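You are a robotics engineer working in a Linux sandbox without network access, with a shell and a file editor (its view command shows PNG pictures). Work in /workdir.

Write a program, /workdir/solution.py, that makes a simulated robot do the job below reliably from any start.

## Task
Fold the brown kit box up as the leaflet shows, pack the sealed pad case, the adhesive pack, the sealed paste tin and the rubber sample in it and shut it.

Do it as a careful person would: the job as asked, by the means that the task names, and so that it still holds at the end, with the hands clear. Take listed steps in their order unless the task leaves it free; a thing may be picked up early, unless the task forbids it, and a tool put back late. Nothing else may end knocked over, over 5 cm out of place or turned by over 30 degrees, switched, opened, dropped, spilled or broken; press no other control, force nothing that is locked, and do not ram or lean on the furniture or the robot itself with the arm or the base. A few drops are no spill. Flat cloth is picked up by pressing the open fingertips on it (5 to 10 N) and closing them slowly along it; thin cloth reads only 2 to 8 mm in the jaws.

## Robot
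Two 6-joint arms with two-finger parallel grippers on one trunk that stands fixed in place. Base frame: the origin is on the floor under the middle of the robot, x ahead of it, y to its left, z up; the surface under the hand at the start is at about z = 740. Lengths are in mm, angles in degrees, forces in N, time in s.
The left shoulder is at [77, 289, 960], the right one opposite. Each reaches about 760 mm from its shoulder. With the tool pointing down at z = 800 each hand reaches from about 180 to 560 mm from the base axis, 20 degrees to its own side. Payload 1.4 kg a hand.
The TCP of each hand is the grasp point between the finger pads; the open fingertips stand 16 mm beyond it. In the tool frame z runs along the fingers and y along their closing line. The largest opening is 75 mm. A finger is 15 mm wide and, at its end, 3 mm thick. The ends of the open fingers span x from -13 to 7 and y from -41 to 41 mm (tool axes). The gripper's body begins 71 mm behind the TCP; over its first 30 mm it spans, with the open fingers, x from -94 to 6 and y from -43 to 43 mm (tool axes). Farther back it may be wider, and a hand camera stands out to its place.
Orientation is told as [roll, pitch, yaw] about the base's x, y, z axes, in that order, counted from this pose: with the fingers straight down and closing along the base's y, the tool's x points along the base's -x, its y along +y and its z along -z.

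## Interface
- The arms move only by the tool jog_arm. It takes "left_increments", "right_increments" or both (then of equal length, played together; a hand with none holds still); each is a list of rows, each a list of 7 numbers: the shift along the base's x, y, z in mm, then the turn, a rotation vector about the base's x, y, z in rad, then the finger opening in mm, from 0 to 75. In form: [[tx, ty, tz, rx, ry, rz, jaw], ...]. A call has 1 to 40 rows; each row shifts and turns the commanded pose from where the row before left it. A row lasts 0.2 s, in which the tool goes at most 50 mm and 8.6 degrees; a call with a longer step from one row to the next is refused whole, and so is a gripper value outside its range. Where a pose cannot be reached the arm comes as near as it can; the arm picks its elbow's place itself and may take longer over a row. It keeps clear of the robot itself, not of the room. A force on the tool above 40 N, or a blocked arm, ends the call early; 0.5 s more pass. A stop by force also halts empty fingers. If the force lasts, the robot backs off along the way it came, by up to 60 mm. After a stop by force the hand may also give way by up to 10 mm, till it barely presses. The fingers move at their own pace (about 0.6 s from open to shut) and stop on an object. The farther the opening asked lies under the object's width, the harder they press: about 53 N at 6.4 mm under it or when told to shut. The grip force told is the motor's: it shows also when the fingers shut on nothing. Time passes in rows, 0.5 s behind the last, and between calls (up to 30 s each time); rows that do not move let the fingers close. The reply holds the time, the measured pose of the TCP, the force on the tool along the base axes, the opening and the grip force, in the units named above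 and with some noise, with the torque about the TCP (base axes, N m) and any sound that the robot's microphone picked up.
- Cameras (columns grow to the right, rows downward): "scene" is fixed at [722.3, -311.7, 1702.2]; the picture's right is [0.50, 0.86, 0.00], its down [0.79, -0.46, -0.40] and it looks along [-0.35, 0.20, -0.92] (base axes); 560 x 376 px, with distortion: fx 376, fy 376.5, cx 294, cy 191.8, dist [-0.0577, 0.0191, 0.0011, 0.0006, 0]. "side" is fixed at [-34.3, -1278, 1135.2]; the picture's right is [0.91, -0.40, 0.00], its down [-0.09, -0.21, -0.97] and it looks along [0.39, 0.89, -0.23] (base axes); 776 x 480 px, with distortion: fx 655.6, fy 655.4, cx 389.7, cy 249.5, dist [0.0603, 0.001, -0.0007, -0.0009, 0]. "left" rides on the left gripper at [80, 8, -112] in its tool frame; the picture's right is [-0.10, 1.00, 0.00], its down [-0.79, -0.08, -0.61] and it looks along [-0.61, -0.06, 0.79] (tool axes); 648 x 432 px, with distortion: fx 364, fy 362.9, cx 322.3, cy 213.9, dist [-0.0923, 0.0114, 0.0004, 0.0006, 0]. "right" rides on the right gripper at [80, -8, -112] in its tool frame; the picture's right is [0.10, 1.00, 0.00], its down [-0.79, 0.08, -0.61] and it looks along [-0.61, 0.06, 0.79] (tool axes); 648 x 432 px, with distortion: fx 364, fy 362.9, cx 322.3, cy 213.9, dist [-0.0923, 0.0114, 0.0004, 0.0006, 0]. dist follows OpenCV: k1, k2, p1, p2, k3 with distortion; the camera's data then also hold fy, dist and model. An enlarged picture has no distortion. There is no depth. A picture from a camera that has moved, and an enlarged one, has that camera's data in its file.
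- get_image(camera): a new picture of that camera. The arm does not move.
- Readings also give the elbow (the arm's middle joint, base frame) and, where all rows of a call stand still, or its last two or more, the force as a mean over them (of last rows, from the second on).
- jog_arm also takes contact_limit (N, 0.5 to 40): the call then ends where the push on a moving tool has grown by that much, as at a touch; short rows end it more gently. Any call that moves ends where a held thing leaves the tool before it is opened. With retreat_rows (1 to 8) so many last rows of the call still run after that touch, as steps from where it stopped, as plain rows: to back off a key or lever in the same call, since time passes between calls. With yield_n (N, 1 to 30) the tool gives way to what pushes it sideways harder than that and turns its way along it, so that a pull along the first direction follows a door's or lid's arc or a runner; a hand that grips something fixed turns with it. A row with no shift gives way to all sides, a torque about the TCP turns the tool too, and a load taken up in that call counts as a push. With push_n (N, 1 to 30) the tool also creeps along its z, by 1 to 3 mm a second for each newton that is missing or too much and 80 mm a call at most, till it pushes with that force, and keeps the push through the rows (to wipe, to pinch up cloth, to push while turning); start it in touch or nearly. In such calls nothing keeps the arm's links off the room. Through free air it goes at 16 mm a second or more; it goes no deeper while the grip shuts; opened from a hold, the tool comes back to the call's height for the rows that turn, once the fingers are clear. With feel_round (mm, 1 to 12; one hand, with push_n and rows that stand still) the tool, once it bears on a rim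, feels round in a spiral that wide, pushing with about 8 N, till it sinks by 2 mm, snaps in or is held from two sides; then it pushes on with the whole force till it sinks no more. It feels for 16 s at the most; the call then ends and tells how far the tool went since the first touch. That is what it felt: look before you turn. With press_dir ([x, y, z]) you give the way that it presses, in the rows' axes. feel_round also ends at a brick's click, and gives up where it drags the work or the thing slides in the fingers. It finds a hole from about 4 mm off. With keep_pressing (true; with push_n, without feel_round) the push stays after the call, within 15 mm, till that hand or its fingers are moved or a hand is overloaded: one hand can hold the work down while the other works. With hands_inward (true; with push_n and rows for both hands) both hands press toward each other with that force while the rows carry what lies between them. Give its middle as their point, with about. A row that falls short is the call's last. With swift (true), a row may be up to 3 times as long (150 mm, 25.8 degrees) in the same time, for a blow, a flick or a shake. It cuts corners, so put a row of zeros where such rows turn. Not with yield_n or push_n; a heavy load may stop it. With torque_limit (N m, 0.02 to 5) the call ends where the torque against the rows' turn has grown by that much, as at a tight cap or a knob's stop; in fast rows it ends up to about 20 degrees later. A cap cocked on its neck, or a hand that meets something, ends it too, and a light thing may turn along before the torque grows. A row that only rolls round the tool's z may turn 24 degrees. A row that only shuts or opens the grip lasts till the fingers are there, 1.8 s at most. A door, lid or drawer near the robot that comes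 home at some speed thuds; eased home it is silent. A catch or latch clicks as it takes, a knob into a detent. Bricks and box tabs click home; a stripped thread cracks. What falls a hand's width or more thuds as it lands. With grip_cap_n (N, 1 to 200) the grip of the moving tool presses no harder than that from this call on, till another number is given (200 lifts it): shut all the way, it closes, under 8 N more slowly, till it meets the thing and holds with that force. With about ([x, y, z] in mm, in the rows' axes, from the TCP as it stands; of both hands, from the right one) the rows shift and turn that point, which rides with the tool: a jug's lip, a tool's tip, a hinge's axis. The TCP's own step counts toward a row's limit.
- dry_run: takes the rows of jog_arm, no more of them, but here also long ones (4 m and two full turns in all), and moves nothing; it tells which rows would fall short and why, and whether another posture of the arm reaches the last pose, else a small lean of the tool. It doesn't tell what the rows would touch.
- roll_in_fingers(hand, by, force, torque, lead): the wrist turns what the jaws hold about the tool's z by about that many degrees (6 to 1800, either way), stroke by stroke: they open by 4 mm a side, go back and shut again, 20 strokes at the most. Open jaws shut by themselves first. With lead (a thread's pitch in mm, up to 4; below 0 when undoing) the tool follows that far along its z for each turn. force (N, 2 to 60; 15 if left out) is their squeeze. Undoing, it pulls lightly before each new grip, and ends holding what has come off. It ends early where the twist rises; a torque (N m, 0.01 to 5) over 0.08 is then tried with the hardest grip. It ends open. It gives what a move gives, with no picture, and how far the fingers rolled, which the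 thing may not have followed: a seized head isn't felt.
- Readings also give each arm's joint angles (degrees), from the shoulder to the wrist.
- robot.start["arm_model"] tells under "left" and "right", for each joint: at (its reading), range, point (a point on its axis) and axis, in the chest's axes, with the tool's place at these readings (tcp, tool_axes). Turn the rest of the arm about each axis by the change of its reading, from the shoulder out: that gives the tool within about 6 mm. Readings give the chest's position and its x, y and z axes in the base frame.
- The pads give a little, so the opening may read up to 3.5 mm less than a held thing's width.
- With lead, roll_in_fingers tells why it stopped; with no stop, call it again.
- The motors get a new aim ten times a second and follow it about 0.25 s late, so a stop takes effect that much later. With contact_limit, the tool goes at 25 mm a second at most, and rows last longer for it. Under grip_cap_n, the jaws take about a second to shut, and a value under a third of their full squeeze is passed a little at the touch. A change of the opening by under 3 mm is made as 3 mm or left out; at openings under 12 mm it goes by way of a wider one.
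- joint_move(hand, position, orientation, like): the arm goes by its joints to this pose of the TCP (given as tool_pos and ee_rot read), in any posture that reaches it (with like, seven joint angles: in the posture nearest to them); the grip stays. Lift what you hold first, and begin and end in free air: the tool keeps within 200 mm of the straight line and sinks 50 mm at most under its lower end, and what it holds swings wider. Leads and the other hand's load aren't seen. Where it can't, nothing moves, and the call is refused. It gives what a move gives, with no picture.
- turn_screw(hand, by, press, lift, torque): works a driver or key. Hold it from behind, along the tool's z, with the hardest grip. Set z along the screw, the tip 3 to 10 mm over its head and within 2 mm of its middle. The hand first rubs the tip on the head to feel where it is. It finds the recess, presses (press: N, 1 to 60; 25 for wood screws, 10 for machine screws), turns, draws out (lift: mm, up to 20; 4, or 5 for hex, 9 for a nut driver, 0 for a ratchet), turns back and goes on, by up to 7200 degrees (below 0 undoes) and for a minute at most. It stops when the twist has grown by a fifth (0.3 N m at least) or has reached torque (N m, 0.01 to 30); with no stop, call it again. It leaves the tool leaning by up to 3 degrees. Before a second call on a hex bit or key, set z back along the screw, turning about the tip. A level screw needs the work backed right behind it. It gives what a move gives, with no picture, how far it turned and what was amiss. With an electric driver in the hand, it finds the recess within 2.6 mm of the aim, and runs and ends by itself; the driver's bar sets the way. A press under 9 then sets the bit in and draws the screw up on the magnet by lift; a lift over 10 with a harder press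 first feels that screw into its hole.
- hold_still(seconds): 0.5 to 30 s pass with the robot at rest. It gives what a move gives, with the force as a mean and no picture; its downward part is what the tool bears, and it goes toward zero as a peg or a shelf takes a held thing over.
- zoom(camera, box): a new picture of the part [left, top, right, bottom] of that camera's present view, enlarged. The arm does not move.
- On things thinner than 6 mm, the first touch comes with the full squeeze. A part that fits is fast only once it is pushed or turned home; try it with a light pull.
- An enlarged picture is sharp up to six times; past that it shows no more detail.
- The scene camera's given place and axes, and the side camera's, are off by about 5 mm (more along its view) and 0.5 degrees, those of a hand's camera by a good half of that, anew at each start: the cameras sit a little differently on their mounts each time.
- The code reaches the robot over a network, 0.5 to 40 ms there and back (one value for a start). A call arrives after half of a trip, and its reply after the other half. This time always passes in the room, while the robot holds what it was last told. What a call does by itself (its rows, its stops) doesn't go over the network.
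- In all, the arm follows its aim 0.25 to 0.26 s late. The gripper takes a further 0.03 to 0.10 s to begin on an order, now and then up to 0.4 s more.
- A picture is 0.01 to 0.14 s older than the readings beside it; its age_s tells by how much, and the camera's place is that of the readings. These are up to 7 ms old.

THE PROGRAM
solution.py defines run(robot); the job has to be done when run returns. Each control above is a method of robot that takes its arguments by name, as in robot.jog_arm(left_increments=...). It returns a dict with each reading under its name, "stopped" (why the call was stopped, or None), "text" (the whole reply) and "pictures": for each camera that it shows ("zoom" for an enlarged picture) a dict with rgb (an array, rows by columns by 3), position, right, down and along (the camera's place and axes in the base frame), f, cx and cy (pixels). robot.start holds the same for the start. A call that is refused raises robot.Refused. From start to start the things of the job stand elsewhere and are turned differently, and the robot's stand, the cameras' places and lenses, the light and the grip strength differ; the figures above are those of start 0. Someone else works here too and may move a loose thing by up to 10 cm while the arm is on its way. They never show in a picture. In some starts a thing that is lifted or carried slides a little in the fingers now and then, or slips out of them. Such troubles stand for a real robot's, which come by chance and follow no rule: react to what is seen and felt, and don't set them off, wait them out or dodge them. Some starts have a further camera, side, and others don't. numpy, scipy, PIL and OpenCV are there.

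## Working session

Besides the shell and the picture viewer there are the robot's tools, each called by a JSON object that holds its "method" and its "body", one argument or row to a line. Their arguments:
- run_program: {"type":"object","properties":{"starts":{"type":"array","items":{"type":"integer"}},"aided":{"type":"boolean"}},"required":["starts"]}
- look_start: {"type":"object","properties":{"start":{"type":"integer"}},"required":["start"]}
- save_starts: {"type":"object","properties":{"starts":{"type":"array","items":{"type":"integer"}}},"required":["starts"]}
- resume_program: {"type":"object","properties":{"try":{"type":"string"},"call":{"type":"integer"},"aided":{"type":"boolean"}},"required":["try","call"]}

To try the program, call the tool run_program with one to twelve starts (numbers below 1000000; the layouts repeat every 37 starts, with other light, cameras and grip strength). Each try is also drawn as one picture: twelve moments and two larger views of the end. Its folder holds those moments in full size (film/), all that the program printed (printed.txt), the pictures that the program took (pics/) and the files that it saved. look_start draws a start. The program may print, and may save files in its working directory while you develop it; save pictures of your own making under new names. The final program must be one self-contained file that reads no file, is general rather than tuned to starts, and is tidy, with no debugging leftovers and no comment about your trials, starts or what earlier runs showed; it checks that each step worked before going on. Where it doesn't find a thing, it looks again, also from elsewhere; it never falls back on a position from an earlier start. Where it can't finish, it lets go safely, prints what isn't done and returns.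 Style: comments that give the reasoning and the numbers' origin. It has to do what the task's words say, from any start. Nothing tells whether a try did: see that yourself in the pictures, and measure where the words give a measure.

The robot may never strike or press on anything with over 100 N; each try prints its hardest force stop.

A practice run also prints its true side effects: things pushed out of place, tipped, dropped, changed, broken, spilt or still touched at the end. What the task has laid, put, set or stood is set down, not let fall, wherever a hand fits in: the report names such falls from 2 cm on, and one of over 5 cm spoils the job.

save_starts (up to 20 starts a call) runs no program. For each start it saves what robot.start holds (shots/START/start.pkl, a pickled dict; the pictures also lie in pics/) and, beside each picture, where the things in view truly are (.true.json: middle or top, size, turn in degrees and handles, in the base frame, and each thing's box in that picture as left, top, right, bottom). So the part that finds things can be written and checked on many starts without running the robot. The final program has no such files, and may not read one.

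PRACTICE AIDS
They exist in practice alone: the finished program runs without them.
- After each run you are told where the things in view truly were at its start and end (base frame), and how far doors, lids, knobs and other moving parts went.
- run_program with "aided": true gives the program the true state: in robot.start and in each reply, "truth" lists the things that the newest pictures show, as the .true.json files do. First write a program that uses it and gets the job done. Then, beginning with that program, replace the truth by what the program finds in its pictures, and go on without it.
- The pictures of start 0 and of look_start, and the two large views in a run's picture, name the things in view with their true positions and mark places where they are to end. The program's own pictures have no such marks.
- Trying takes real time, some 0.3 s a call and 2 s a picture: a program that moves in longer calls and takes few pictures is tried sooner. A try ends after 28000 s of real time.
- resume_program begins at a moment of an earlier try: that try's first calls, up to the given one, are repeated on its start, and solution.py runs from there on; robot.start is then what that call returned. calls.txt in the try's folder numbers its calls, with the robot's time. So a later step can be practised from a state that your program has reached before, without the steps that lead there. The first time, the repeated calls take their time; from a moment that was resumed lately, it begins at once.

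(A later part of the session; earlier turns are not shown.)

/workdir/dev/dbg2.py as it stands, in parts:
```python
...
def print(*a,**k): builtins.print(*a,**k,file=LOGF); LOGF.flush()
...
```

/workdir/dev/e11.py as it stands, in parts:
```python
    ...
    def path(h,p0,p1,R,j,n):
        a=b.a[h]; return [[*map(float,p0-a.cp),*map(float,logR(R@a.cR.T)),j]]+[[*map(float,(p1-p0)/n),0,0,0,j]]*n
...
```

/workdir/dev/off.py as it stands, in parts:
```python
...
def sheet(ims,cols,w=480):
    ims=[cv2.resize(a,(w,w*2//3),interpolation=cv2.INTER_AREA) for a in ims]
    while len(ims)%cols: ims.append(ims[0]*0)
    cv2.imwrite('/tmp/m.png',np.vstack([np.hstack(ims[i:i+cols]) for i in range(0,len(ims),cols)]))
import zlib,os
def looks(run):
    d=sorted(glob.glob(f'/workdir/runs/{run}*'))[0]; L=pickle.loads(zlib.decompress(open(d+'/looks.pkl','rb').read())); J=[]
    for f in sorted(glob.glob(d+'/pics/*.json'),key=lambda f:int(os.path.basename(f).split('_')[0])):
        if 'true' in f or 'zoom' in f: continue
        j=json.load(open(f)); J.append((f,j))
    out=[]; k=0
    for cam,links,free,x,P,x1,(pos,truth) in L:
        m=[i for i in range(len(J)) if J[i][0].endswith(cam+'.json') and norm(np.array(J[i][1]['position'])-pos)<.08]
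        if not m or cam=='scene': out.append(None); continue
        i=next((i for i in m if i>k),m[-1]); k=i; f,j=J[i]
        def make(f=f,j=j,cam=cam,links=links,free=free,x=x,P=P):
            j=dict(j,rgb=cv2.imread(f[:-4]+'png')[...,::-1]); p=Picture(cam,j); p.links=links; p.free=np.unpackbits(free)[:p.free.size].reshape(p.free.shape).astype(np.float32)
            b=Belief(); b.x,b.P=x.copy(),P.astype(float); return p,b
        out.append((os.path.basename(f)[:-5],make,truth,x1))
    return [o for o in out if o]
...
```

{"method": "run_program", "body": {
  "starts": [37,54,38,67,55,72],
  "aided": true
}}

```text
start 37: the program ran to its end; ended at 1646 s after 855 calls; force stops 4, the hardest at 40 N; side effects: none; picture: runs/101_start37/film.png
truly, at the start (base frame, mm): brown kit box middle [434.0, -173.0, 741.0], turned -178.0 degrees; sealed pad case middle [630.0, 55.0, 749.0], turned 165.0 degrees; brown kit box inside top [434.0, -175.0, 743.0], turned -178.0 degrees; adhesive pack middle [535.0, 100.0, 750.0], turned -12.0 degrees; sealed paste tin middle [349.0, 86.0, 749.0], turned -170.0 degrees; rubber sample middle [425.0, 120.0, 749.0], turned 32.0 degrees; brown kit box right side middle [316.0, -178.0, 741.0], turned to 0.0 degrees (shut 90.0, open 0.0); brown kit box right back ear middle [321.0, -291.0, 741.0], turned to 0.0 degrees (shut 90.0, open 0.0); brown kit box right front ear middle [311.0, -66.0, 741.0], turned to -0.0 degrees (shut 90.0, open 0.0); brown kit box back wall middle [438.0, -286.0, 741.0], turned to -0.0 degrees (shut 90.0, open 0.0); brown kit box front wall middle [429.0, -60.0, 741.0], turned to -0.0 degrees (shut 90.0, open 0.0); brown kit box wall top middle [428.0, -30.0, 741.0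], turned to -0.0 degrees (shut 90.0, open 0.0); brown kit box inner wall middle [426.0, -1.0, 741.0], turned to -0.0 degrees (shut 90.0, open 0.0); brown kit box left side middle [552.0, -168.0, 741.0], turned to 0.0 degrees (shut 90.0, open 0.0); brown kit box right lid wing middle [336.0, -402.0, 741.0], turned to 0.0 degrees (shut 90.0, open 0.0); brown kit box lid middle [443.0, -394.0, 741.0], turned to 0.0 degrees (shut 90.0, open 0.0)
truly, at the end (base frame, mm): brown kit box middle [364.0, -174.0, 741.0], turned 169.0 degrees; sealed pad case middle [392.0, 13.0, 749.0], turned 127.0 degrees; brown kit box inside top [364.0, -175.0, 743.0], turned 169.0 degrees; adhesive pack middle [468.0, 154.0, 750.0], turned -30.0 degrees; sealed paste tin middle [394.0, -216.0, 752.0], turned 36.0 degrees; rubber sample middle [412.0, -147.0, 752.0], turned -65.0 degrees; brown kit box lid flap middle [312.0, -435.0, 888.0], turned to 45.2 degrees (shut 90.0, open 0.0); brown kit box right lid wing middle [245.0, -342.0, 837.0], turned to 98.6 degrees (shut 90.0, open 0.0); brown kit box lid middle [326.0, -367.0, 819.0], turned to 1.6 degrees (shut 90.0, open 0.0); brown kit box left lid wing middle [414.0, -375.0, 837.0], turned to 87.4 degrees (shut 90.0, open 0.0); bored stopper middle [430.0, -618.0, 762.0], turned -90.0 degrees; bored stopper middle [430.0, -688.0, 762.0], turned -90.0 degrees; brown kit box back wall middle [343.0, -280.0, 756.0], turned to 34.0 degrees (shut 90.0, open 0.0); brown kit box right back ear middle [287.0, -242.0, 768.0], turned to 92.3 degrees (shut 90.0, open 0.0); ageing tube middle [515.0, -618.0, 803.0], turned -90.0 degrees; brown kit box left back ear middle [409.0, -267.0, 768.0], turned to 91.6 degrees (shut 90.0, open 0.0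)
truly, parts that move: brown kit box right side turns from 90 (shut) to 0 (open) degrees: 0 at the start, 0 to 116.8 on the way, 90.2 at the end; brown kit box right back ear turns from 90 (shut) to 0 (open) degrees: 0 at the start, 0 to 164.5 on the way, 92.3 at the end; brown kit box right front ear turns from 90 (shut) to 0 (open) degrees: -0 at the start, -0 to 150.9 on the way, 89.6 at the end; brown kit box back wall turns from 90 (shut) to 0 (open) degrees: -0 at the start, -2.2 to 50 on the way, 34 at the end; brown kit box front wall turns from 90 (shut) to 0 (open) degrees: -0 at the start, -5.1 to 90.6 on the way, 89.5 at the end; brown kit box wall top turns from 90 (shut) to 0 (open) degrees: -0 at the start, -0.1 to 98.5 on the way, 88.8 at the end; brown kit box inner wall turns from 90 (shut) to 0 (open) degrees: -0 at the start, -0.1 to 110 on the way, 90.4 at the end; brown kit box left side turns from 90 (shut) to 0 (open) degrees: 0 at the start, 0 to 148.6 on the way, 89.6 at the end
DONE front=90 top=89 inner=90 back=34 lid=2 flap=45 near=90 nfe=90 nbe=92 nw=99 far=90 ffe=90 fbe=92 fw=87

start 54: the program ran to its end; ended at 1458 s after 744 calls; force stops 1, the hardest at 40 N; side effects: none; picture: runs/101_start54/film.png
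truly, at the start (base frame, mm): brown kit box middle [504.0, -156.0, 741.0], turned 177.0 degrees; sealed pad case middle [574.0, 105.0, 749.0], turned -8.0 degrees; brown kit box inside top [504.0, -158.0, 743.0], turned 177.0 degrees; adhesive pack middle [533.0, 189.0, 750.0], turned -121.0 degrees; sealed paste tin middle [427.0, 161.0, 749.0], turned 160.0 degrees; rubber sample middle [702.0, 97.0, 749.0], turned -42.0 degrees; brown kit box right side middle [386.0, -151.0, 741.0], turned to 0.0 degrees (shut 90.0, open 0.0); brown kit box right front ear middle [391.0, -38.0, 741.0], turned to -0.0 degrees (shut 90.0, open 0.0); brown kit box right back ear middle [380.0, -263.0, 741.0], turned to 0.0 degrees (shut 90.0, open 0.0); brown kit box front wall middle [509.0, -43.0, 741.0], turned to -0.0 degrees (shut 90.0, open 0.0); brown kit box wall top middle [511.0, -14.0, 741.0], turned to -0.0 degrees (shut 90.0, open 0.0); brown kit box inner wall middle [512.0, 16.0, 741.0], turned to -0.0 degrees (shut 90.0, open 0.0); brown kit box back wall middle [498.0, -270.0, 741.0], turned to -0.0 degrees (shut 90.0, open 0.0); brown kit box right lid wing middle [385.0, -376.0, 741.0], turned to 0.0 degrees (shut 90.0, open 0.0); brown kit box left side middle [622.0, -162.0, 741.0], turned to 0.0 degrees (shut 90.0, open 0.0); brown kit box left front ear middle [627.0, -50.0, 741.0], turned to -0.0 degrees (shut 90.0, open 0.0)
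truly, at the end (base frame, mm): brown kit box middle [438.0, -64.0, 741.0], turned 180.0 degrees; sealed pad case middle [396.0, -101.0, 752.0], turned -90.0 degrees; brown kit box inside top [438.0, -66.0, 743.0], turned 180.0 degrees; adhesive pack middle [396.0, -34.0, 753.0], turned 180.0 degrees; sealed paste tin middle [476.0, -32.0, 752.0], turned 91.0 degrees; rubber sample middle [475.0, -103.0, 752.0], turned -76.0 degrees; bored stopper middle [480.0, -568.0, 762.0], turned -90.0 degrees; bored stopper middle [480.0, -638.0, 762.0], turned -90.0 degrees; bored stopper middle [480.0, -708.0, 762.0], turned -90.0 degrees; ageing tube middle [565.0, -568.0, 803.0], turned -90.0 degrees; ageing tube middle [565.0, -638.0, 803.0], turned -90.0 degrees; tube board middle [520.0, -638.0, 759.0], turned -90.0 degrees; brown kit box right front ear middle [376.0, 19.0, 768.0], turned to 89.6 degrees (shut 90.0, open 0.0); brown kit box wall top middle [439.0, 19.0, 795.0], turned to 90.0 degrees (shut 90.0, open 0.0); brown kit box front wall middle [439.0, 23.0, 768.0], turned to 89.5 degrees (shut 90.0, open 0.0); ageing tube middle [565.0, -708.0, 803.0], turned -90.0 degrees
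truly, parts that move: brown kit box right side turns from 90 (shut) to 0 (open) degrees: 0 at the start, 0 to 116.8 on the way, 89.7 at the end; brown kit box right front ear turns from 90 (shut) to 0 (open) degrees: -0 at the start, -0 to 150.1 on the way, 89.6 at the end; brown kit box right back ear turns from 90 (shut) to 0 (open) degrees: 0 at the start, -0.4 to 164.7 on the way, 89.5 at the end; brown kit box front wall turns from 90 (shut) to 0 (open) degrees: -0 at the start, -0.9 to 90.5 on the way, 89.5 at the end; brown kit box wall top turns from 90 (shut) to 0 (open) degrees: -0 at the start, -0.1 to 98.4 on the way, 90 at the end; brown kit box inner wall turns from 90 (shut) to 0 (open) degrees: -0 at the start, -1.5 to 109.1 on the way, 89.3 at the end; brown kit box back wall turns from 90 (shut) to 0 (open) degrees: -0 at the start, -2.2 to 90.6 on the way, 87.7 at the end; brown kit box right lid wing turns from 90 (shut) to 0 (open) degrees: 0 at the start, 0 to 151.1 on the way, 88.7 at the end
DONE front=90 top=90 inner=89 back=88 lid=95 flap=85 near=90 nfe=90 nbe=90 nw=89 far=90 ffe=90 fbe=90 fw=88

start 38: the program ran to its end; ended at 914 s after 380 calls; force stops 2, the hardest at 40 N; side effects: none; picture: runs/101_start38/film.png
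truly, at the start (base frame, mm): brown kit box middle [487.0, -228.0, 741.0], turned -161.0 degrees; sealed pad case middle [615.0, 25.0, 749.0], turned 4.0 degrees; brown kit box inside top [488.0, -230.0, 743.0], turned -161.0 degrees; adhesive pack middle [528.0, 100.0, 750.0], turned 77.0 degrees; sealed paste tin middle [696.0, 97.0, 749.0], turned -62.0 degrees; rubber sample middle [408.0, 78.0, 749.0], turned -39.0 degrees; brown kit box right front ear middle [339.0, -161.0, 741.0], turned to -0.0 degrees (shut 90.0, open 0.0); brown kit box right side middle [376.0, -267.0, 741.0], turned to 0.0 degrees (shut 90.0, open 0.0); brown kit box front wall middle [450.0, -121.0, 741.0], turned to -0.0 degrees (shut 90.0, open 0.0); brown kit box wall top middle [440.0, -93.0, 741.0], turned to -0.0 degrees (shut 90.0, open 0.0); brown kit box inner wall middle [430.0, -65.0, 741.0], turned to -0.0 degrees (shut 90.0, open 0.0); brown kit box right back ear middle [413.0, -374.0, 741.0], turned to 0.0 degrees (shut 90.0, open 0.0); brown kit box left front ear middle [562.0, -83.0, 741.0], turned to -0.0 degrees (shut 90.0, open 0.0); brown kit box back wall middle [525.0, -335.0, 741.0], turned to -0.0 degrees (shut 90.0, open 0.0); brown kit box left side middle [599.0, -189.0, 741.0], turned to 0.0 degrees (shut 90.0, open 0.0); brown kit box left back ear middle [636.0, -295.0, 741.0], turned to 0.0 degrees (shut 90.0, open 0.0)
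truly, at the end (base frame, mm): brown kit box middle [490.0, -205.0, 742.0], turned 179.0 degrees; sealed pad case middle [615.0, 25.0, 749.0], turned 4.0 degrees; brown kit box inside top [490.0, -207.0, 743.0], turned 179.0 degrees; adhesive pack middle [528.0, 100.0, 750.0], turned 77.0 degrees; sealed paste tin middle [696.0, 97.0, 749.0], turned -62.0 degrees; rubber sample middle [408.0, 78.0, 749.0], turned -39.0 degrees; brown kit box right lid wing middle [378.0, -428.0, 742.0], turned to 0.3 degrees (shut 90.0, open 0.0); bored stopper middle [480.0, -620.0, 762.0], turned -90.0 degrees; brown kit box lid flap middle [484.0, -530.0, 742.0], turned to -0.1 degrees (shut 90.0, open 0.0); brown kit box right back ear middle [415.0, -293.0, 776.0], turned to 79.0 degrees (shut 90.0, open 0.0); brown kit box lid middle [486.0, -427.0, 742.0], turned to 0.0 degrees (shut 90.0, open 0.0); bored stopper middle [480.0, -690.0, 762.0], turned -90.0 degrees; ageing tube middle [565.0, -619.0, 803.0], turned -90.0 degrees; brown kit box back wall middle [488.0, -319.0, 741.0], turned to 0.0 degrees (shut 90.0, open 0.0); bored stopper middle [480.0, -760.0, 762.0], turned -90.0 degrees; brown kit box right side middle [390.0, -204.0, 767.0], turned to 71.5 degrees (shut 90.0, open 0.0)
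truly, parts that move: brown kit box right front ear turns from 90 (shut) to 0 (open) degrees: -0 at the start, -1.7 to 148.1 on the way, 22.3 at the end; brown kit box right side turns from 90 (shut) to 0 (open) degrees: 0 at the start, 0 to 122.8 on the way, 71.5 at the end; brown kit box front wall turns from 90 (shut) to 0 (open) degrees: -0 at the start, -0.2 to 1.1 on the way, -0.1 at the end; brown kit box wall top turns from 90 (shut) to 0 (open) degrees: -0 at the start, -0.1 to 36.7 on the way, 15 at the end; brown kit box inner wall turns from 90 (shut) to 0 (open) degrees: -0 at the start, -1.3 to 14.3 on the way, 1.2 at the end; brown kit box right back ear turns from 90 (shut) to 0 (open) degrees: 0 at the start, -0.9 to 165.3 on the way, 79 at the end; brown kit box left front ear turns from 90 (shut) to 0 (open) degrees: -0 at the start, -29 to 149.8 on the way, 84.5 at the end; brown kit box back wall turns from 90 (shut) to 0 (open) degrees: -0 at the start, -1.1 to 1.9 on the way, 0 at the end
STOP roll the front wall over cannot make out the box (front, top, inner)

start 67: the program ran to its end; ended at 2132 s after 1194 calls; force stops 0; side effects: sealed paste tin was let fall 3 cm into its place; picture: runs/101_start67/film.png
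truly, at the start (base frame, mm): brown kit box middle [528.0, -64.0, 741.0], turned 162.0 degrees; sealed pad case middle [622.0, 206.0, 749.0], turned -58.0 degrees; brown kit box inside top [527.0, -66.0, 743.0], turned 162.0 degrees; adhesive pack middle [506.0, 211.0, 750.0], turned -1.0 degrees; sealed paste tin middle [507.0, 148.0, 752.0], turned 145.0 degrees; rubber sample middle [418.0, 168.0, 749.0], turned 150.0 degrees; brown kit box right back ear middle [380.0, -134.0, 741.0], turned to 0.0 degrees (shut 90.0, open 0.0); brown kit box right side middle [416.0, -27.0, 741.0], turned to 0.0 degrees (shut 90.0, open 0.0); brown kit box right front ear middle [451.0, 80.0, 741.0], turned to 0.0 degrees (shut 90.0, open 0.0); brown kit box right lid wing middle [355.0, -244.0, 741.0], turned to 0.0 degrees (shut 90.0, open 0.0); brown kit box back wall middle [492.0, -172.0, 741.0], turned to -0.0 degrees (shut 90.0, open 0.0); brown kit box lid middle [458.0, -274.0, 741.0], turned to 0.0 degrees (shut 90.0, open 0.0); brown kit box front wall middle [564.0, 43.0, 742.0], turned to 0.0 degrees (shut 90.0, open 0.0); brown kit box wall top middle [573.0, 71.0, 742.0], turned to -0.0 degrees (shut 90.0, open 0.0); brown kit box inner wall middle [582.0, 99.0, 741.0], turned to 0.0 degrees (shut 90.0, open 0.0); brown kit box lid flap middle [425.0, -372.0, 741.0], turned to 0.0 degrees (shut 90.0, open 0.0)
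truly, at the end (base frame, mm): brown kit box middle [422.0, 7.0, 741.0], turned -179.0 degrees; sealed pad case middle [459.0, -28.0, 752.0], turned -92.0 degrees; brown kit box inside top [422.0, 5.0, 743.0], turned -179.0 degrees; adhesive pack middle [393.0, -2.0, 753.0], turned -4.0 degrees; sealed paste tin middle [475.0, 55.0, 766.0], turned 173.0 degrees; rubber sample middle [417.0, 169.0, 749.0], turned 150.0 degrees; bored stopper middle [480.0, -518.0, 762.0], turned -90.0 degrees; bored stopper middle [480.0, -588.0, 762.0], turned -90.0 degrees; brown kit box right front ear middle [359.0, 90.0, 768.0], turned to 89.6 degrees (shut 90.0, open 0.0); brown kit box lid flap middle [425.0, -257.0, 888.0], turned to 52.8 degrees (shut 90.0, open 0.0); brown kit box wall top middle [421.0, 91.0, 794.0], turned to 92.9 degrees (shut 90.0, open 0.0); brown kit box front wall middle [421.0, 94.0, 768.0], turned to 89.5 degrees (shut 90.0, open 0.0); bored stopper middle [480.0, -658.0, 762.0], turned -90.0 degrees; brown kit box inner wall middle [421.0, 87.0, 768.0], turned to 86.3 degrees (shut 90.0, open 0.0); brown kit box right lid wing middle [338.0, -181.0, 838.0], turned to 92.5 degrees (shut 90.0, open 0.0); ageing tube middle [565.0, -518.0, 803.0], turned -90.0 degrees
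truly, parts that move: brown kit box right back ear turns from 90 (shut) to 0 (open) degrees: 0 at the start, 0 to 166.2 on the way, 94.2 at the end; brown kit box right side turns from 90 (shut) to 0 (open) degrees: 0 at the start, 0 to 110.4 on the way, 89.9 at the end; brown kit box right front ear turns from 90 (shut) to 0 (open) degrees: 0 at the start, -0.5 to 149.4 on the way, 89.6 at the end; brown kit box right lid wing turns from 90 (shut) to 0 (open) degrees: 0 at the start, 0 to 157.9 on the way, 92.5 at the end; brown kit box back wall turns from 90 (shut) to 0 (open) degrees: -0 at the start, -2.9 to 49 on the way, 36 at the end; brown kit box lid turns from 90 (shut) to 0 (open) degrees: 0 at the start, -2.4 to 14.2 on the way, -1.1 at the end; brown kit box front wall turns from 90 (shut) to 0 (open) degrees: 0 at the start, -1 to 91.1 on the way, 89.5 at the end; brown kit box wall top turns from 90 (shut) to 0 (open) degrees: -0 at the start, -0.1 to 97.7 on the way, 92.9 at the end
STOP pack the four things the paste tin is not to be seen

start 55: the program ran to its end; ended at 1456 s after 736 calls; force stops 1, the hardest at 40 N; side effects: none; picture: runs/101_start55/film.png
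truly, at the start (base frame, mm): brown kit box middle [349.0, -91.0, 741.0], turned -171.0 degrees; sealed pad case middle [481.0, 112.0, 749.0], turned -6.0 degrees; brown kit box inside top [349.0, -93.0, 743.0], turned -171.0 degrees; adhesive pack middle [507.0, 228.0, 750.0], turned 123.0 degrees; sealed paste tin middle [290.0, 160.0, 749.0], turned -19.0 degrees; rubber sample middle [359.0, 265.0, 749.0], turned 125.0 degrees; brown kit box right side middle [232.0, -109.0, 741.0], turned to 0.0 degrees (shut 90.0, open 0.0); brown kit box right front ear middle [214.0, 2.0, 741.0], turned to -0.0 degrees (shut 90.0, open 0.0); brown kit box front wall middle [331.0, 21.0, 741.0], turned to -0.0 degrees (shut 90.0, open 0.0); brown kit box inner wall middle [322.0, 79.0, 741.0], turned to -0.0 degrees (shut 90.0, open 0.0); brown kit box wall top middle [326.0, 50.0, 741.0], turned to -0.0 degrees (shut 90.0, open 0.0); brown kit box right back ear middle [249.0, -221.0, 741.0], turned to 0.0 degrees (shut 90.0, open 0.0); brown kit box back wall middle [366.0, -203.0, 741.0], turned to -0.0 degrees (shut 90.0, open 0.0); brown kit box left side middle [465.0, -73.0, 741.0], turned to 0.0 degrees (shut 90.0, open 0.0); brown kit box left front ear middle [448.0, 38.0, 741.0], turned to -0.0 degrees (shut 90.0, open 0.0); brown kit box left back ear middle [483.0, -184.0, 741.0], turned to 0.0 degrees (shut 90.0, open 0.0)
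truly, at the end (base frame, mm): brown kit box middle [394.0, -34.0, 741.0], turned -178.0 degrees; sealed pad case middle [432.0, -68.0, 752.0], turned -88.0 degrees; brown kit box inside top [394.0, -36.0, 743.0], turned -178.0 degrees; adhesive pack middle [354.0, -72.0, 753.0], turned -179.0 degrees; sealed paste tin middle [430.0, 3.0, 752.0], turned -46.0 degrees; rubber sample middle [349.0, 0.0, 752.0], turned 90.0 degrees; bored stopper middle [330.0, -518.0, 762.0], turned -90.0 degrees; bored stopper middle [330.0, -588.0, 762.0], turned -90.0 degrees; ageing tube middle [415.0, -519.0, 803.0], turned -90.0 degrees; ageing tube middle [415.0, -589.0, 803.0], turned -90.0 degrees; bored stopper middle [330.0, -659.0, 762.0], turned -90.0 degrees; tube board middle [370.0, -589.0, 759.0], turned -90.0 degrees; ageing tube middle [415.0, -659.0, 803.0], turned -90.0 degrees; brown kit box right front ear middle [329.0, 48.0, 768.0], turned to 89.6 degrees (shut 90.0, open 0.0); brown kit box wall top middle [391.0, 50.0, 795.0], turned to 86.9 degrees (shut 90.0, open 0.0); brown kit box front wall middle [391.0, 53.0, 768.0], turned to 89.5 degrees (shut 90.0, open 0.0)
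truly, parts that move: brown kit box right side turns from 90 (shut) to 0 (open) degrees: 0 at the start, 0 to 116.1 on the way, 89.5 at the end; brown kit box right front ear turns from 90 (shut) to 0 (open) degrees: -0 at the start, -0 to 151.1 on the way, 89.6 at the end; brown kit box front wall turns from 90 (shut) to 0 (open) degrees: -0 at the start, -0.4 to 90.6 on the way, 89.5 at the end; brown kit box inner wall turns from 90 (shut) to 0 (open) degrees: -0 at the start, -1.4 to 110 on the way, 92.3 at the end; brown kit box wall top turns from 90 (shut) to 0 (open) degrees: -0 at the start, -0 to 89.4 on the way, 86.9 at the end; brown kit box right back ear turns from 90 (shut) to 0 (open) degrees: 0 at the start, 0 to 164.6 on the way, 89.7 at the end; brown kit box back wall turns from 90 (shut) to 0 (open) degrees: -0 at the start, -2.2 to 90.5 on the way, 87.8 at the end; brown kit box left side turns from 90 (shut) to 0 (open) degrees: 0 at the start, 0 to 146.5 on the way, 89.5 at the end
DONE front=90 top=87 inner=92 back=88 lid=94 flap=86 near=90 nfe=90 nbe=90 nw=96 far=90 ffe=90 fbe=90 fw=88

start 72: the program ran to its end; ended at 1485 s after 696 calls; force stops 8, the hardest at 40 N; side effects: none; picture: runs/101_start72/film.png
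truly, at the start (base frame, mm): brown kit box middle [452.0, -202.0, 741.0], turned 162.0 degrees; sealed pad case middle [395.0, 119.0, 749.0], turned 166.0 degrees; brown kit box inside top [451.0, -204.0, 743.0], turned 162.0 degrees; adhesive pack middle [675.0, 61.0, 750.0], turned 65.0 degrees; sealed paste tin middle [362.0, 14.0, 749.0], turned -155.0 degrees; rubber sample middle [547.0, 105.0, 749.0], turned 87.0 degrees; brown kit box right side middle [339.0, -165.0, 741.0], turned to 0.0 degrees (shut 90.0, open 0.0); brown kit box right back ear middle [304.0, -272.0, 741.0], turned to 0.0 degrees (shut 90.0, open 0.0); brown kit box back wall middle [416.0, -309.0, 741.0], turned to -0.0 degrees (shut 90.0, open 0.0); brown kit box right front ear middle [375.0, -58.0, 741.0], turned to -0.0 degrees (shut 90.0, open 0.0); brown kit box front wall middle [487.0, -94.0, 741.0], turned to -0.0 degrees (shut 90.0, open 0.0); brown kit box right lid wing middle [279.0, -381.0, 741.0], turned to 0.0 degrees (shut 90.0, open 0.0); brown kit box wall top middle [497.0, -66.0, 741.0], turned to -0.0 degrees (shut 90.0, open 0.0); brown kit box lid middle [382.0, -412.0, 741.0], turned to 0.0 degrees (shut 90.0, open 0.0); brown kit box left side middle [564.0, -239.0, 741.0], turned to 0.0 degrees (shut 90.0, open 0.0); brown kit box inner wall middle [506.0, -38.0, 741.0], turned to -0.0 degrees (shut 90.0, open 0.0)
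truly, at the end (base frame, mm): brown kit box middle [374.0, -149.0, 741.0], turned 180.0 degrees; sealed pad case middle [332.0, -186.0, 752.0], turned 90.0 degrees; brown kit box inside top [374.0, -151.0, 743.0], turned 180.0 degrees; adhesive pack middle [414.0, -120.0, 753.0], turned 89.0 degrees; sealed paste tin middle [413.0, -190.0, 752.0], turned -113.0 degrees; rubber sample middle [332.0, -117.0, 752.0], turned 42.0 degrees; bored stopper middle [430.0, -618.0, 762.0], turned -90.0 degrees; bored stopper middle [430.0, -688.0, 762.0], turned -90.0 degrees; ageing tube middle [515.0, -618.0, 803.0], turned -90.0 degrees; brown kit box right back ear middle [312.0, -232.0, 768.0], turned to 89.5 degrees (shut 90.0, open 0.0); ageing tube middle [515.0, -688.0, 803.0], turned -90.0 degrees; bored stopper middle [430.0, -758.0, 762.0], turned -90.0 degrees; brown kit box back wall middle [374.0, -237.0, 768.0], turned to 87.8 degrees (shut 90.0, open 0.0); tube board middle [470.0, -688.0, 759.0], turned -90.0 degrees; brown kit box left back ear middle [436.0, -233.0, 768.0], turned to 89.5 degrees (shut 90.0, open 0.0); ageing tube middle [515.0, -758.0, 803.0], turned -90.0 degrees
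truly, parts that move: brown kit box right side turns from 90 (shut) to 0 (open) degrees: 0 at the start, 0 to 128.8 on the way, 90.1 at the end; brown kit box right back ear turns from 90 (shut) to 0 (open) degrees: 0 at the start, -1.4 to 165.5 on the way, 89.5 at the end; brown kit box back wall turns from 90 (shut) to 0 (open) degrees: -0 at the start, -2.1 to 90.6 on the way, 87.8 at the end; brown kit box right front ear turns from 90 (shut) to 0 (open) degrees: -0 at the start, -1.2 to 147.5 on the way, 89.6 at the end; brown kit box front wall turns from 90 (shut) to 0 (open) degrees: -0 at the start, -0.5 to 90.5 on the way, 89.5 at the end; brown kit box right lid wing turns from 90 (shut) to 0 (open) degrees: 0 at the start, 0 to 161.2 on the way, 94.7 at the end; brown kit box wall top turns from 90 (shut) to 0 (open) degrees: -0 at the start, -0 to 98.5 on the way, 91.6 at the end; brown kit box lid turns from 90 (shut) to 0 (open) degrees: 0 at the start, -0.9 to 94.6 on the way, 94.6 at the end
DONE front=90 top=92 inner=88 back=88 lid=95 flap=85 near=90 nfe=90 nbe=90 nw=95 far=90 ffe=90 fbe=90 fw=88
```

```bash
cd /workdir; sed 's/|.*=>/=>/; s/'"'"'//g; s/right/R/g; s/left/L/g; s/, /,/g' runs/101_start37/log.txt | awk '/== fold the wings/{f=1} f' | cut -c1-170 | head -90
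```

```text
== fold the wings and the flap front=90 top=91 inner=88 flap=53 near=90 nfe=90 nbe=92 nw=99 far=89 ffe=90 fbe=92 fw=87 [ 423. -126.    1.] [ 425. -120.    2.]
CK 5 625 t1217
   look 627 R 0.92 nw:94/99~1
lift_lid -15 (-30,84) n627 [ 425. -125.    1.]
    l50 0,-0,53 | l9 0,-0,53 | l9 -2,-0,53 | r0 -2,15,50 | r0 -2,5,48 | l9 40,5,48 | l50 40,5,48 | l50 40,5,48 |    look 644 L 0.78 nw:95/99~1
   look 646 L 0.92 nw:95/99~1
=> 40,5,48 d 2 1 -1 t1273
== raise the lid front=90 top=89 inner=90 back=40 lid=5 flap=48 near=90 nfe=90 nbe=92 nw=99 far=89 ffe=90 fbe=92 fw=87 [ 426. -125.    1.] [ 427. -119.    1.]
CK 6 646 t1273
   look 650 R 1.00 nw:95/99~1
   look 661 R 0.85 nw:95/99~1 lid:7/3~2 flap:52/48~1
shift [407. -81.   1.] (near,0,1,0) => 90 d -23 40 1 t1300
carry pad case[632.  50. -14.] False L 35 46 -26 pad case[ 364. -124.  339.] 339 n665 [403. -83.   2.]
    l74  =>  d -112 -178 36 t1345
    true [630.  55. 749. 165.] -> [ 368. -119.  749.  159.] hoped [ 364. -124.  339.]
carry adhesive pack[535.  94. -13.] False L 25 32 -13 adhesive pack[ 444. -122.  317.] 317 n689 [403. -83.   2.]
    l58  =>  d 0 0 0 t1386
    true [535. 100. 750. -12.] -> [ 444. -111.  750.  -43.] hoped [ 444. -122.  317.]
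carry paste tin[350.  82.   6.] False L 15 46 -37 paste tin[442. -53. 272.] 272 n713 [403. -83.   2.]
    =>  d 0 0 0 t1399
    true [ 349.   86.  749. -170.] -> [ 349.   86.  749. -170.] hoped [350.  82.   6.]
   look 720 scene 0.87 nw:95/99~1 flap:52/48~1 lid:6/3~1
carry paste tin[350.  82.   0.] True R 15 46 53 paste tin[ 344. -266.  308.] 308 n723 [ 288. -259.   38.]
    r75  =>  d 0 0 0 t1456
    true [ 349.   86.  749. -170.] -> [ 344. -262.  752.   85.] hoped [ 345. -267.  308.]
   no room at [ 289. -260.   37.] Bench(edge=np.float64(302.5739934540005),back=np.float64(649.5739934540005),R=np.float64(-529.6634650271587),end=np.float64(2.9959946301
carry rubber sample[426. 115.  -1.] False L 25 40 -27 rubber sample[ 303. -212.  285.] 285 n747 [ 289. -259.   38.]
    l65  =>  d 2 2 -1 t1495
    true [425. 120. 749.  32.] -> [ 306. -202.  752.  -17.] hoped [ 304. -213.  285.]
== pack the four things front=90 top=89 inner=90 back=37 lid=3 flap=48 near=90 nfe=90 nbe=92 nw=99 far=90 ffe=90 fbe=92 fw=87 [ 290. -260.   37.] [ 294. -255.   37.]
CK 7 768 t1498
   no room at [ 290. -260.   37.] Bench(edge=np.float64(302.5739934540005),back=np.float64(649.5739934540005),R=np.float64(-529.6634650271587),end=np.float64(2.9959946301
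Beginning the step anew: no room for the hands (lid)
   look 770 scene 0.96 nw:95/99~1
carry pad case[ 368. -124.  -21.] True R 15 62 -291 pad case[393.  10. 307.] 37 n772 [ 290. -259.   37.]
    r73  =>  d 0 0 0 t1540
    true [ 368. -119.  749.  159.] -> [392.  13. 749. 127.] hoped [393.  10. 307.]
   no room at [ 290. -259.   37.] Bench(edge=np.float64(302.5739934540005),back=np.float64(649.5739934540005),R=np.float64(-529.6634650271587),end=np.float64(2.9959946301
Beginning the step anew: no room for the hands (lid)
   look 797 scene 0.97 nw:95/99~1
carry adhesive pack[ 444. -117.  -43.] True L 25 32 -43 adhesive pack[473. 150. 329.] 329 n799 [ 290. -259.   37.]
    l58  =>  d 0 0 0 t1579
    true [ 444. -111.  750.  -43.] -> [468. 154. 750. -30.] hoped [473. 150. 329.]
   look 821 R 0.83 back:32/37~2
   look 833 R 0.75 back:32/36~1 lid:9/3~2
shift [ 367. -166.  -12.] (far,0,1,0) => 90 d 71 86 -48 t1608
tuck_lid -28 -15 n834 [ 362. -170.  -11.]
    l0 36,3,48 | r75 36,3,48 | r75 36,3,48 | r75 36,3,48 | r75 36,3,48 | r75 36,3,48 | r75 36,3,48 | Backing off. no free way for the R hand
l0 36,3,48 | l0 36,3,48 | r75 36,3,48 | r75 36,3,48 |    look 851 R 0.83 back:100/36~1 lid:78/3~1
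=> 36,3,48 d 1 -1 0 t1643
== shut the lid front=90 top=89 inner=90 back=36 lid=3 flap=48 near=90 nfe=90 nbe=92 nw=99 far=90 ffe=90 fbe=92 fw=87 [ 361. -172.  -12.] [ 366. -170.  -11.]
CK 8 851 t1643
DONE front=90 top=89 inner=90 back=34 lid=2 flap=45 near=90 nfe=90 nbe=92 nw=99 far=90 ffe=90 fbe=92 fw=87
```

```bash
cd /workdir; sed -n '/^carry pad case\[632/,/^carry adh/p' runs/101_start37/log.txt | cut -c1-260; sed -n 665,690p runs/101_start37/calls.txt | tr '\n' ';'; echo; echo; sed 's/|.*=>/=>/; s/'"'"'//g; s/right/R/g; s/left/L/g; s/, /,/g' runs/101_start38/log.txt | cut -c1-150 | head -70
```

```text
carry pad case[632.  50. -14.] False left 35 46 -26 pad case[ 364. -124.  339.] 339 n665 [403. -83.   2.]
    l74  | l74  | l47  | l47  | l47  | l46  | l46  | l56  | l56  | =>  d -112 -178 36 t1345
    true [630.  55. 749. 165.] -> [ 368. -119.  749.  159.] hoped [ 364. -124.  339.]
carry adhesive pack[535.  94. -13.] False left 25 32 -13 adhesive pack[ 444. -122.  317.] 317 n689 [403. -83.   2.]
665 1311.7 s get_image;666 1316.3 s jog_arm;667 1316.4 s get_image;668 1318.0 s jog_arm;669 1319.7 s jog_arm;670 1320.6 s jog_arm;671 1321.5 s jog_arm;672 1322.6 s jog_arm;673 1323.5 s jog_arm;674 1325.7 s jog_arm;675 1327.6 s jog_arm;676 1332.3 s jog_arm;677 1332.3 s get_image;678 1336.2 s jog_arm;679 1337.2 s jog_arm;680 1338.1 s jog_arm;681 1339.0 s jog_arm;682 1340.0 s jog_arm;683 1341.7 s jog_arm;684 1343.0 s jog_arm;685 1345.2 s jog_arm;686 1348.2 s jog_arm;687 1348.3 s get_image;688 1352.0 s jog_arm;689 1352.0 s get_image;690 1357.1 s jog_arm;

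== find the blank  [ 488. -231.   19.] [ 487. -228.   19.]
CK 1 30 t48
shift [ 443. -239.   19.] (floor,0,-66,20,0,20,70) => nan d -27 -5 1 t69
shift [ 441. -240.   20.] (floor,0,-66,20,0,20,70) => nan d -11 -1 1 t87
Lift far (R,-60,-1,40) => 14 d -2 1 0 t110
Climb far (R,0,-1,59) => 87 d 4 -1 0 t146
Lift near (R,-60,1,40) => 20 d -1 0 0 t170
Climb near (R,-60,1,34) => 71 d -1 0 1 t206
== raise the side walls near=71 far=86 ffe=-13 fbe=-13 [ 447. -236.   21.] [ 449. -234.   22.]
CK 2 116 t206
shift [ 445. -242.    0.] (near,0,1,0) => 71 d 2 -2 -21 t227
Lift top (R,-50,1,40) => -0,6,-1 d 0 3 0 t248
Lift top (R,-50,1,40) => -0,14,1 d 0 2 0 t270
ear fbe (R,1,0) (-72,125,0,25,-60) => 92,87,y0 d 0 0 0 t323
shift [ 464. -241.    0.] (near,0,1,0) => 71 d 12 -6 0 t347
ear nbe (R,-1,0) (-35,125,0,25,-60) => 92,71,y0 d -1 0 0 t397
   cpu plan_ear 53
ear nfe (R,-1,0) None => 84,72,y-2 d 3 1 -2 t452
shift [ 446. -241.   -1.] (near,0,1,0) => 72 d -16 0 1 t495
   cpu plan_ear 30
ear ffe (R,1,15) (-72,125,45,55,-35) => 85,87,y0 d 1 0 0 t547
== fold the ears in top=14 near=72 nfe=84 nbe=92 far=87 ffe=85 fbe=91 [ 451. -238.   -0.] [ 450. -236.    0.]
CK 3 253 t547
shift [ 465. -197.   -0.] (near,0,1,0) => 72 d 19 43 0 t580
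roll_front (-55,-28) (-50,1,-30) (74,0,20,-90,18) n269 [ 468. -196.   -0.]
    r75 0,14,0 | r2 -0,14,0 | r2 -0,14,0 | l0 -0,14,0 | l0 -0,14,0 |   ! 279 move L: r 7 (L): the force on the tool passed its limit at 40 N (the read
l0 1,17,2 | Backing off. L hand: stopped in row 7 (L hand): the force on the tool passed its limit at 40 N (the readings are from after the stop); the
l0 1,17,2 => 1,15,1 d 6 -6 0 t635
Beginning the step anew: cannot make out the box (front,top,inner)
roll_front (-55,-28) (-50,1,-30) (74,0,20,-90,18) n296 [ 476. -201.   -1.]
    r75 1,15,1 | r2 0,15,1 | r2 0,15,1 | l0 0,15,1 | l0 -0,15,1 |   ! 306 move L: r 7 (L): the force on the tool passed its limit at 40 N (the readi
l0 1,17,2 | Backing off. L hand: stopped in row 7 (L hand): the force on the tool passed its limit at 40 N (the readings are from after the stop); the
l0 1,17,2 | l0 0,15,1 | r75 0,15,1 | r75 0,15,1 |    look 315 L 0.78 front:43/0~8 top:81/15~16 inner:103/1~15
   look 318 L FAILED front:43/0~8 top:81/15~16 inner:103/1~15
   look 320 L 0.68 inner:103/1~14 top:83/15~14 front:79/0~1
   look 322 L 0.69 inner:99/1~16 top:85/15~15 front:84/0~1
=> 0,15,1 d 7 -5 -1 t708
Beginning the step anew: cannot make out the box (front,top,inner)
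   look 328 R FAILED front:90/0~1 top:89/15~18 inner:96/1~15 far:95/86~5
   look 338 L 0.82 nfe:87/84~2 near:64/72~2 front:91/0~1 top:54/15~11 inner:82/1~16
   look 340 L 0.93 inner:82/1~20 top:54/15~16 front:91/0~12 near:64/72~1
   look 342 L 0.63 near:64/72~1 front:89/0~1 top:51/15~12 inner:82/1~18
   look 344 L 0.81 near:64/72~1 front:85/0~1 top:42/15~15 inner:85/1~21
Beginning the step anew: cannot make out the box (front,top,inner)
   look 346 scene 0.77 near:64/72~1
   cpu plan_front 151
roll_front (-55,-28) (-50,1,-30) (74,0,20,-90,18) n346 [ 481. -207.   -1.]
       look 348 R 0.70 near:65/72~1 far:92/86~2 front:97/0~3
r75 0,15,1 | r2 0,15,1 | r2 0,15,1 |    look 353 L 0.74 front:107/0~2 inner:80/1~17
l73 0,15,1 | l73 0,15,1 | l73 0,15,1 | l47 0,15,1 | l47 0,15,1 | l35 0,15,1 | l24 0,15,1 | l12 0,15,1 | l5 0,15,1 | Backing off. the inner wall did no
l75 -0,15,1 | l75 -0,15,1 | r75 -0,15,1 | r75 -0,15,1 |    look 370 L FAILED nfe:82/22~9 inner:75/1~22 top:55/15~22 front:65/-0~22 nbe:93/79~1
   look 372 L 0.76 nfe:82/22~9 inner:46/1~10 top:51/15~10 front:87/-0~5 nbe:93/79~1
   look 374 L 0.79 nfe:80/22~15 front:88/-0~1 top:53/15~11 inner:45/1~12 nbe:93/79~1
   look 376 L 0.76 nfe:84/22~17 inner:43/1~14 top:50/15~12 front:88/-0~1 nbe:93/79~1
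=> -0,15,1 d 8 -1 0 t900
Beginning the step anew: cannot make out the box (front,top,inner)
CK fail 378 t906
STOP roll the front wall over cannot make out the box (front,top,inner)
```

```bash
cd /workdir; sed 's/|.*=>/=>/; s/'"'"'//g; s/right/R/g; s/left/L/g; s/, /,/g' runs/101_start67/log.txt | awk '/== raise the lid/{f=1} f' | grep -v '^ *look' | cut -c1-130 | head -60
```

```text
== raise the lid front=90 top=93 inner=86 back=40 flap=53 near=90 nfe=90 nbe=94 nw=93 far=90 ffe=90 fbe=92 fw=88 [442.  12.   0.] 
CK 6 820 t1519
carry pad case[613. 204. 119.] False L 25 46 -49 pad case[482. -28. 450.] 270 n823 [442.  12.  -0.]
    l73  =>  d 1 0 0 t1558
    true [622. 206. 749. -58.] -> [490. -21. 752. -92.] hoped [482. -28. 450.]
carry adhesive pack[498. 209. 179.] False L 15 32 -1 adhesive pack[404. -28. 180.] 0 n852 [444.  12.  -0.]
    =>  d 0 0 0 t1575
    true [506. 211. 750.  -1.] -> [509. 180. 750.  -1.] hoped [502. 187.  -1.]
carry adhesive pack[514. 205.  -3.] False L 15 32 -3 adhesive pack[404. -28.  -0.] 0 n866 [444.  12.  -0.]
    l58  =>  d -9 -29 4 t1628
    true [521. 208. 750.  -3.] -> [414. -24. 753.   0.] hoped [404. -28.  -0.]
carry paste tin[393. 264. -34.] False L 15 46 -6 paste tin[484.  41.  -0.] 0 n890 [444.  12.  -0.]
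    l72  | l72  | l45  | l45  | l45  | l45  |   ! 905 carry L: r 2 (L): the arm was blocked (hand on something outside); the comm
Backing off. L hand: stopped in row 2 (L hand): the arm was blocked (hand on something outside); the commanded pose is now the mea
  ! 906 move L: r 4 (L): the force on the tool changed by as much as was asked; th
l45  =>  d 0 0 0 t1665
    true [397. 264. 749. 156.] -> [ 487.   37.  766. -177.] hoped [484.  41.  -0.]
Beginning the step anew: the paste tin is not to be seen
shift [433.   6.   0.] (near,0,1,0) => 90 d -4 18 -5 t1732
shift [437.   7.  10.] (near,0,1,0) => 90 d 5 3 10 t1773
shift [433.   5.   0.] (near,0,1,0) => 90 d -4 1 -9 t1806
Beginning the step anew: the paste tin is not to be seen
shift [452.   6.   1.] (near,0,1,0) => 91 d 15 0 1 t1881
shift [457.  10.  10.] (near,0,1,0) => 90 d 9 2 8 t1921
shift [451.   5.   0.] (near,0,1,0) => 90 d -5 0 -9 t1967
Beginning the step anew: the paste tin is not to be seen
shift [469.   6.   0.] (near,0,1,0) => 91 d 13 -1 0 t2038
shift [416.   6.   0.] (near,0,1,0) => 90 d -50 -2 1 t2079
   no room at [414.   4.   1.] Bench(edge=np.float64(347.6004198269436),back=np.float64(694.6004198269436),R=np.float64(-419.77440
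Beginning the step anew: the paste tin is not to be seen
CK fail 1192 t2132
STOP pack the four things the paste tin is not to be seen
```

```bash
cd /workdir; cat > dev/pics.py <<'E'
# pics.py run_start first_call count [cols]: pictures of the get_image calls from that call on
import sys,glob,os,cv2,numpy as np
d='/workdir/runs/'+sys.argv[1]; calls=[l.split() for l in open(d+'/calls.txt') if l[0].isdigit()]
g=[int(c[0]) for c in calls if c[3] in('get_image','zoom')]
fs=sorted([f for f in glob.glob(d+'/pics/*.png') if not os.path.basename(f).startswith('000')],key=lambda f:int(os.path.basename(f).split('_')[0]))
off=len(fs)-len(g); pairs=[(n,f) for n,f in zip(g[max(-off,0):],fs[max(off,0):]) if n>=int(sys.argv[2])][:int(sys.argv[3])]
cols=int(sys.argv[4]) if len(sys.argv)>4 else 3; w=1260//cols; ims=[]
for n,f in pairs:
    im=cv2.resize(cv2.imread(f),(w,w*2//3),interpolation=cv2.INTER_AREA); cv2.putText(im,'%d %s'%(n,os.path.basename(f)[:-4]),(4,16),0,.5,(0,0,255),2); ims.append(im)
while len(ims)%cols: ims.append(ims[0]*0)
cv2.imwrite('/tmp/m.png',np.vstack([np.hstack(ims[i:i+cols]) for i in range(0,len(ims),cols)])); print(len(g),len(fs))
E
python3 dev/pics.py 101_start37 661 6; sed -n 1,155p src/4a_see.py
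```

```text
146 146


# ---------------------------------------------------------------- seeing the box

# A hand camera's place (from the tip) and axes in the tool frame, from the task's figures.
MOUNT = {'left': (np.array([80, 8, -128.]), turn(np.degrees([-.4964, -.5474, 1.6015]))),
         'right': (np.array([80, -8, -128.]), turn(np.degrees([-.5333, -.4837, 1.4155])))}
CARD_TAN = .42    # card is this much redder than the grey bench, as log(R/B), under any colour cast


class Picture:
    """A picture without its distortion. `links` are the arm's angles if the camera rides on one."""

    def __init__(self, camera, data):
        self.camera, self.links = camera, None
        self.position = np.array(data['position'], float)
        self.axes = Rotation.from_matrix(np.stack([data['right'], data['down'], data['along']], 1)).as_matrix()
        self.f, self.centre = .94 * data['f'], np.array([data['cx'], data['cy']])
        lens, ideal = (np.array([[fx, 0, data['cx']], [0, fy, data['cy']], [0, 0, 1.]])
                       for fx, fy in ((data['f'], data.get('fy', data['f'])), (self.f, self.f)))
        height, width = data['rgb'].shape[:2]
        x, y = cv2.initUndistortRectifyMap(lens, np.array(data.get('dist', [0.] * 5), float), None, ideal,
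                                           (width, height), cv2.CV_32FC1)
        rgb = cv2.remap(data['rgb'].astype(np.float32), x, y, cv2.INTER_LINEAR, borderMode=cv2.BORDER_REPLICATE)
        self.logs = np.log(cv2.GaussianBlur(rgb, (0, 0), .8) + 12)
        self.tan, self.light = self.logs[..., 0] - self.logs[..., 2], self.logs.mean(-1)
        self.free = ((x > 1) & (y > 1) & (x < width - 2) & (y < height - 2)).astype(np.float32)

    def pixels(self, points, eye, axes):
        seen = (points - eye) @ axes
        return (self.f * seen[..., :2] / np.maximum(seen[..., 2:], 1) + self.centre).clip(-9e3, 9e3).astype(np.float32)

    def hide(self, balls, radii, eye, axes):
        """Blanks out what these balls cover."""
        depth = (balls - eye) @ axes[:, 2]
        for pixel, radius, z, reach in zip(self.pixels(balls, eye, axes), radii, depth, norm(balls - eye)):
            if z > radius + 12 and reach < 1.7 * z:
                cv2.circle(self.free, tuple(int(c) for c in pixel), int(self.f * radius * reach / z ** 2), 0, -1)


def sample(image, pixels):
    return cv2.remap(image, pixels[..., 0], pixels[..., 1], cv2.INTER_LINEAR)


def make_marks():
    """Points every 6 mm along the panels' outlines: their panel, place and outward normal when flat."""
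    marks = []
    for index, panel in enumerate(PANELS.values()):
        for a, b in zip(panel.outline, np.roll(panel.outline, -1, 0)):
            count = int(norm(b - a) / 6)
            normal = np.array([b[1] - a[1], a[0] - b[0]]) / norm(b - a)
            marks += [(index, *(a + (b - a) * (i + .5) / count), 0, *normal, 0) for i in range(count)]
    marks = np.array(marks)
    return marks[:, 0].astype(int), marks[:, 1:4], marks[:, 4:]


def carries(hinge, name):
    return name is not None and (name == hinge or carries(hinge, PANELS[name].parent))


MARK_PANEL, MARK_PLACE, MARK_NORMAL = make_marks()
CARRIES = np.array([[carries(hinge, name) for hinge in HINGES] for name in PANELS])
Edges = namedtuple('Edges', 'panel point across wide outline slope')


def visible_edges(box, eye):
    """The card's edges as seen from `eye`. `across` leads off the panel in the picture. An `outline` edge
    has the bench behind it, a `wide` one more than a slit of it; the others have more card behind them.
    `slope` is the shift along `across` for a shift or turn of the camera and a turn of each crease."""
    R, t = (np.array(part) for part in zip(*box.frames().values()))
    k, flat_eye = MARK_PANEL, np.einsum('pi,pij->pj', eye - t, R)
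    upper = (flat_eye[k, 2] > CARD / 2) != (dot(flat_eye[k] - MARK_PLACE, MARK_NORMAL) > 0)
    flat = MARK_PLACE + CARD * upper[:, None] * UP
    across = cross(cross(UP, MARK_NORMAL), flat - flat_eye[k])
    across *= (np.sign(dot(across, 4 * MARK_NORMAL + (upper[:, None] - .5) * CARD * UP)) / norm(across))[:, None]
    ray, across = np.einsum('nij,nj->ni', R[k], flat - flat_eye[k]), np.einsum('nij,nj->ni', R[k], across)

    # How far behind the edge the line of sight meets each other panel: at the edge and 2.5 and 7 mm beside it.
    rays = ray + np.array([0, 2.5, 7])[:, None, None] * across
    behind = np.full((len(R), 3, len(k)), np.inf)
    for j, (normal, offset) in enumerate(BOUNDS.values()):
        way = rays @ R[j]
        reach = (CARD / 2 - flat_eye[j, 2]) / (way[..., 2] + 1e-9)
        met = ((flat_eye[j, :2] + reach[..., None] * way[..., :2]) @ normal.T < offset).all(-1) & (reach > 0) & (k != j)
        behind[j] = np.where(met, (reach - 1) * norm(ray), np.inf)
    at, near, far = behind.min(0)
    angled = np.abs(dot(R[k, :, 2], R[behind[:, 1].argmin(0), :, 2])) < cos(30)
    keep = (at > -4) & (near > -6) & ((near > 12) | angled)

    k, ray, across = k[keep], ray[keep], across[keep]
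    parents = [list(PANELS).index(PANELS[name].parent) for name in HINGES]
    pivots = np.array([R[j] @ PANELS[name].pivot + t[j] for j, name in zip(parents, HINGES)])
    axes = np.array([R[j] @ PANELS[name].axis for j, name in zip(parents, HINGES)])
    folding = (cross(eye + ray, across) @ axes.T - across @ cross(axes, pivots).T) * CARRIES[k]
    slope = np.c_[-across, np.radians(-cross(ray, across)), np.radians(folding)]
    return Edges(k, eye + ray, across, np.isinf(np.minimum(near, far))[keep], np.isinf(near)[keep], slope)


def edge_noise(pixel_mm, wide, outline):
    """Where card lies behind card, either side of the 3 mm cut face may be taken for the edge."""
    return .5 * pixel_mm + np.where(wide, .4, np.where(outline, .9, 1.5))


Fit = namedtuple('Fit', 'score change information share found sought')
GOOD_FIT = .6    # the share of the outline that has to be found


def fit_edges(picture, eye, axes, angles, spread, change):
    """Moves the camera (relative to the box) and the creases until the model's edges lie on the picture's.
    `spread` is the covariance of that change. The search across each edge narrows step by step."""
    prior, steps, search = np.linalg.inv(spread), np.linspace(-1, 1, 33), spread
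    for shrink in .6 * .3 ** np.arange(6):
        here, turned = eye + change[:3], turn(change[3:6]) @ axes
        edges = visible_edges(Box([0, 0, 0], dict(zip(HINGES, angles + change[6:]))), here)
        pixel_mm = (edges.point - here) @ turned[:, 2] / picture.f
        doubt = np.sqrt(dot(edges.slope @ search, edges.slope))
        reach = np.minimum(2 * doubt + 2 + 1.5 * pixel_mm, 45)
        use = (sample(picture.free, picture.pixels(edges.point[None], here, turned))[0] > .99) & (pixel_mm > .05)
        use &= edges.wide | (reach < np.where(edges.outline, 4, 14))
        if use.sum() < 15:
            return Fit(-np.inf, change, 0 * prior, 0., *np.zeros((2, len(PANELS))))
        panel, point, across, wide, outline, slope = (part[use] for part in edges)
        pixel_mm, doubt, reach = pixel_mm[use], doubt[use], reach[use]
        offsets, half = reach[:, None] * steps, np.maximum(1.5 * pixel_mm, reach / 16)[:, None]
        on, off = (picture.pixels(point[:, None] + (offsets + s * half)[..., None] * across[:, None], here, turned)
                   for s in (-1, 1))
        # Card against the bench shows in the colour, card against card only in the brightness.
        strength = np.where(outline[:, None], (sample(picture.tan, on) - sample(picture.tan, off)) / .3,
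                            np.abs(sample(picture.light, on) - sample(picture.light, off)) / .14)
        strength *= np.minimum(sample(picture.free, on), sample(picture.free, off)) > .99
        best = (np.sqrt(strength.clip(0)) * (1 - .25 * steps ** 2)).argmax(1)
        rows = np.arange(len(best))
        offset, clear = offsets[rows, best], strength[rows, best] > .3
        noise = edge_noise(pixel_mm, wide, outline)
        move = np.zeros(len(change))
        for scale in (.7, .4, .25, .15):
            miss = (offset - slope @ move) / np.maximum(1.5 * noise, scale * doubt)
            weight = clear / (1 + miss ** 2) ** 2 / (noise ** 2 + (.1 * doubt) ** 2) / 6    # neighbours err alike
            information = slope.T @ (slope * weight[:, None])
            move = np.linalg.solve(information + prior, slope.T @ (weight * offset) - prior @ change)
        change = change + move
        search = np.linalg.inv(information + prior) + .3 * shrink * spread
    found = clear & (np.abs(offset - slope @ move) < 1.8 * noise)
    score = ((found - .5) * np.where(wide, 1, .5)).sum() - change @ prior @ change / 2
    counts = (np.bincount(panel, which, len(PANELS)) for which in (found, np.ones(len(panel))))
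    return Fit(score, change, information, found[wide].sum() / max(wide.sum(), 20), *counts)


def in_sight(points):
    """Which points (in a hand camera's axes) it sees. The open fingers fill the lower part of the
    picture, but for a strip between them."""
    x, y = np.abs(points[:, 0]) / np.maximum(points[:, 2], 1), points[:, 1] / np.maximum(points[:, 2], 1)
    return (x < .85) & (y > -.55) & ((y < -.17 + .7 * np.maximum(x - .35, 0)) | ((x < .17) & (y < .2)))
```

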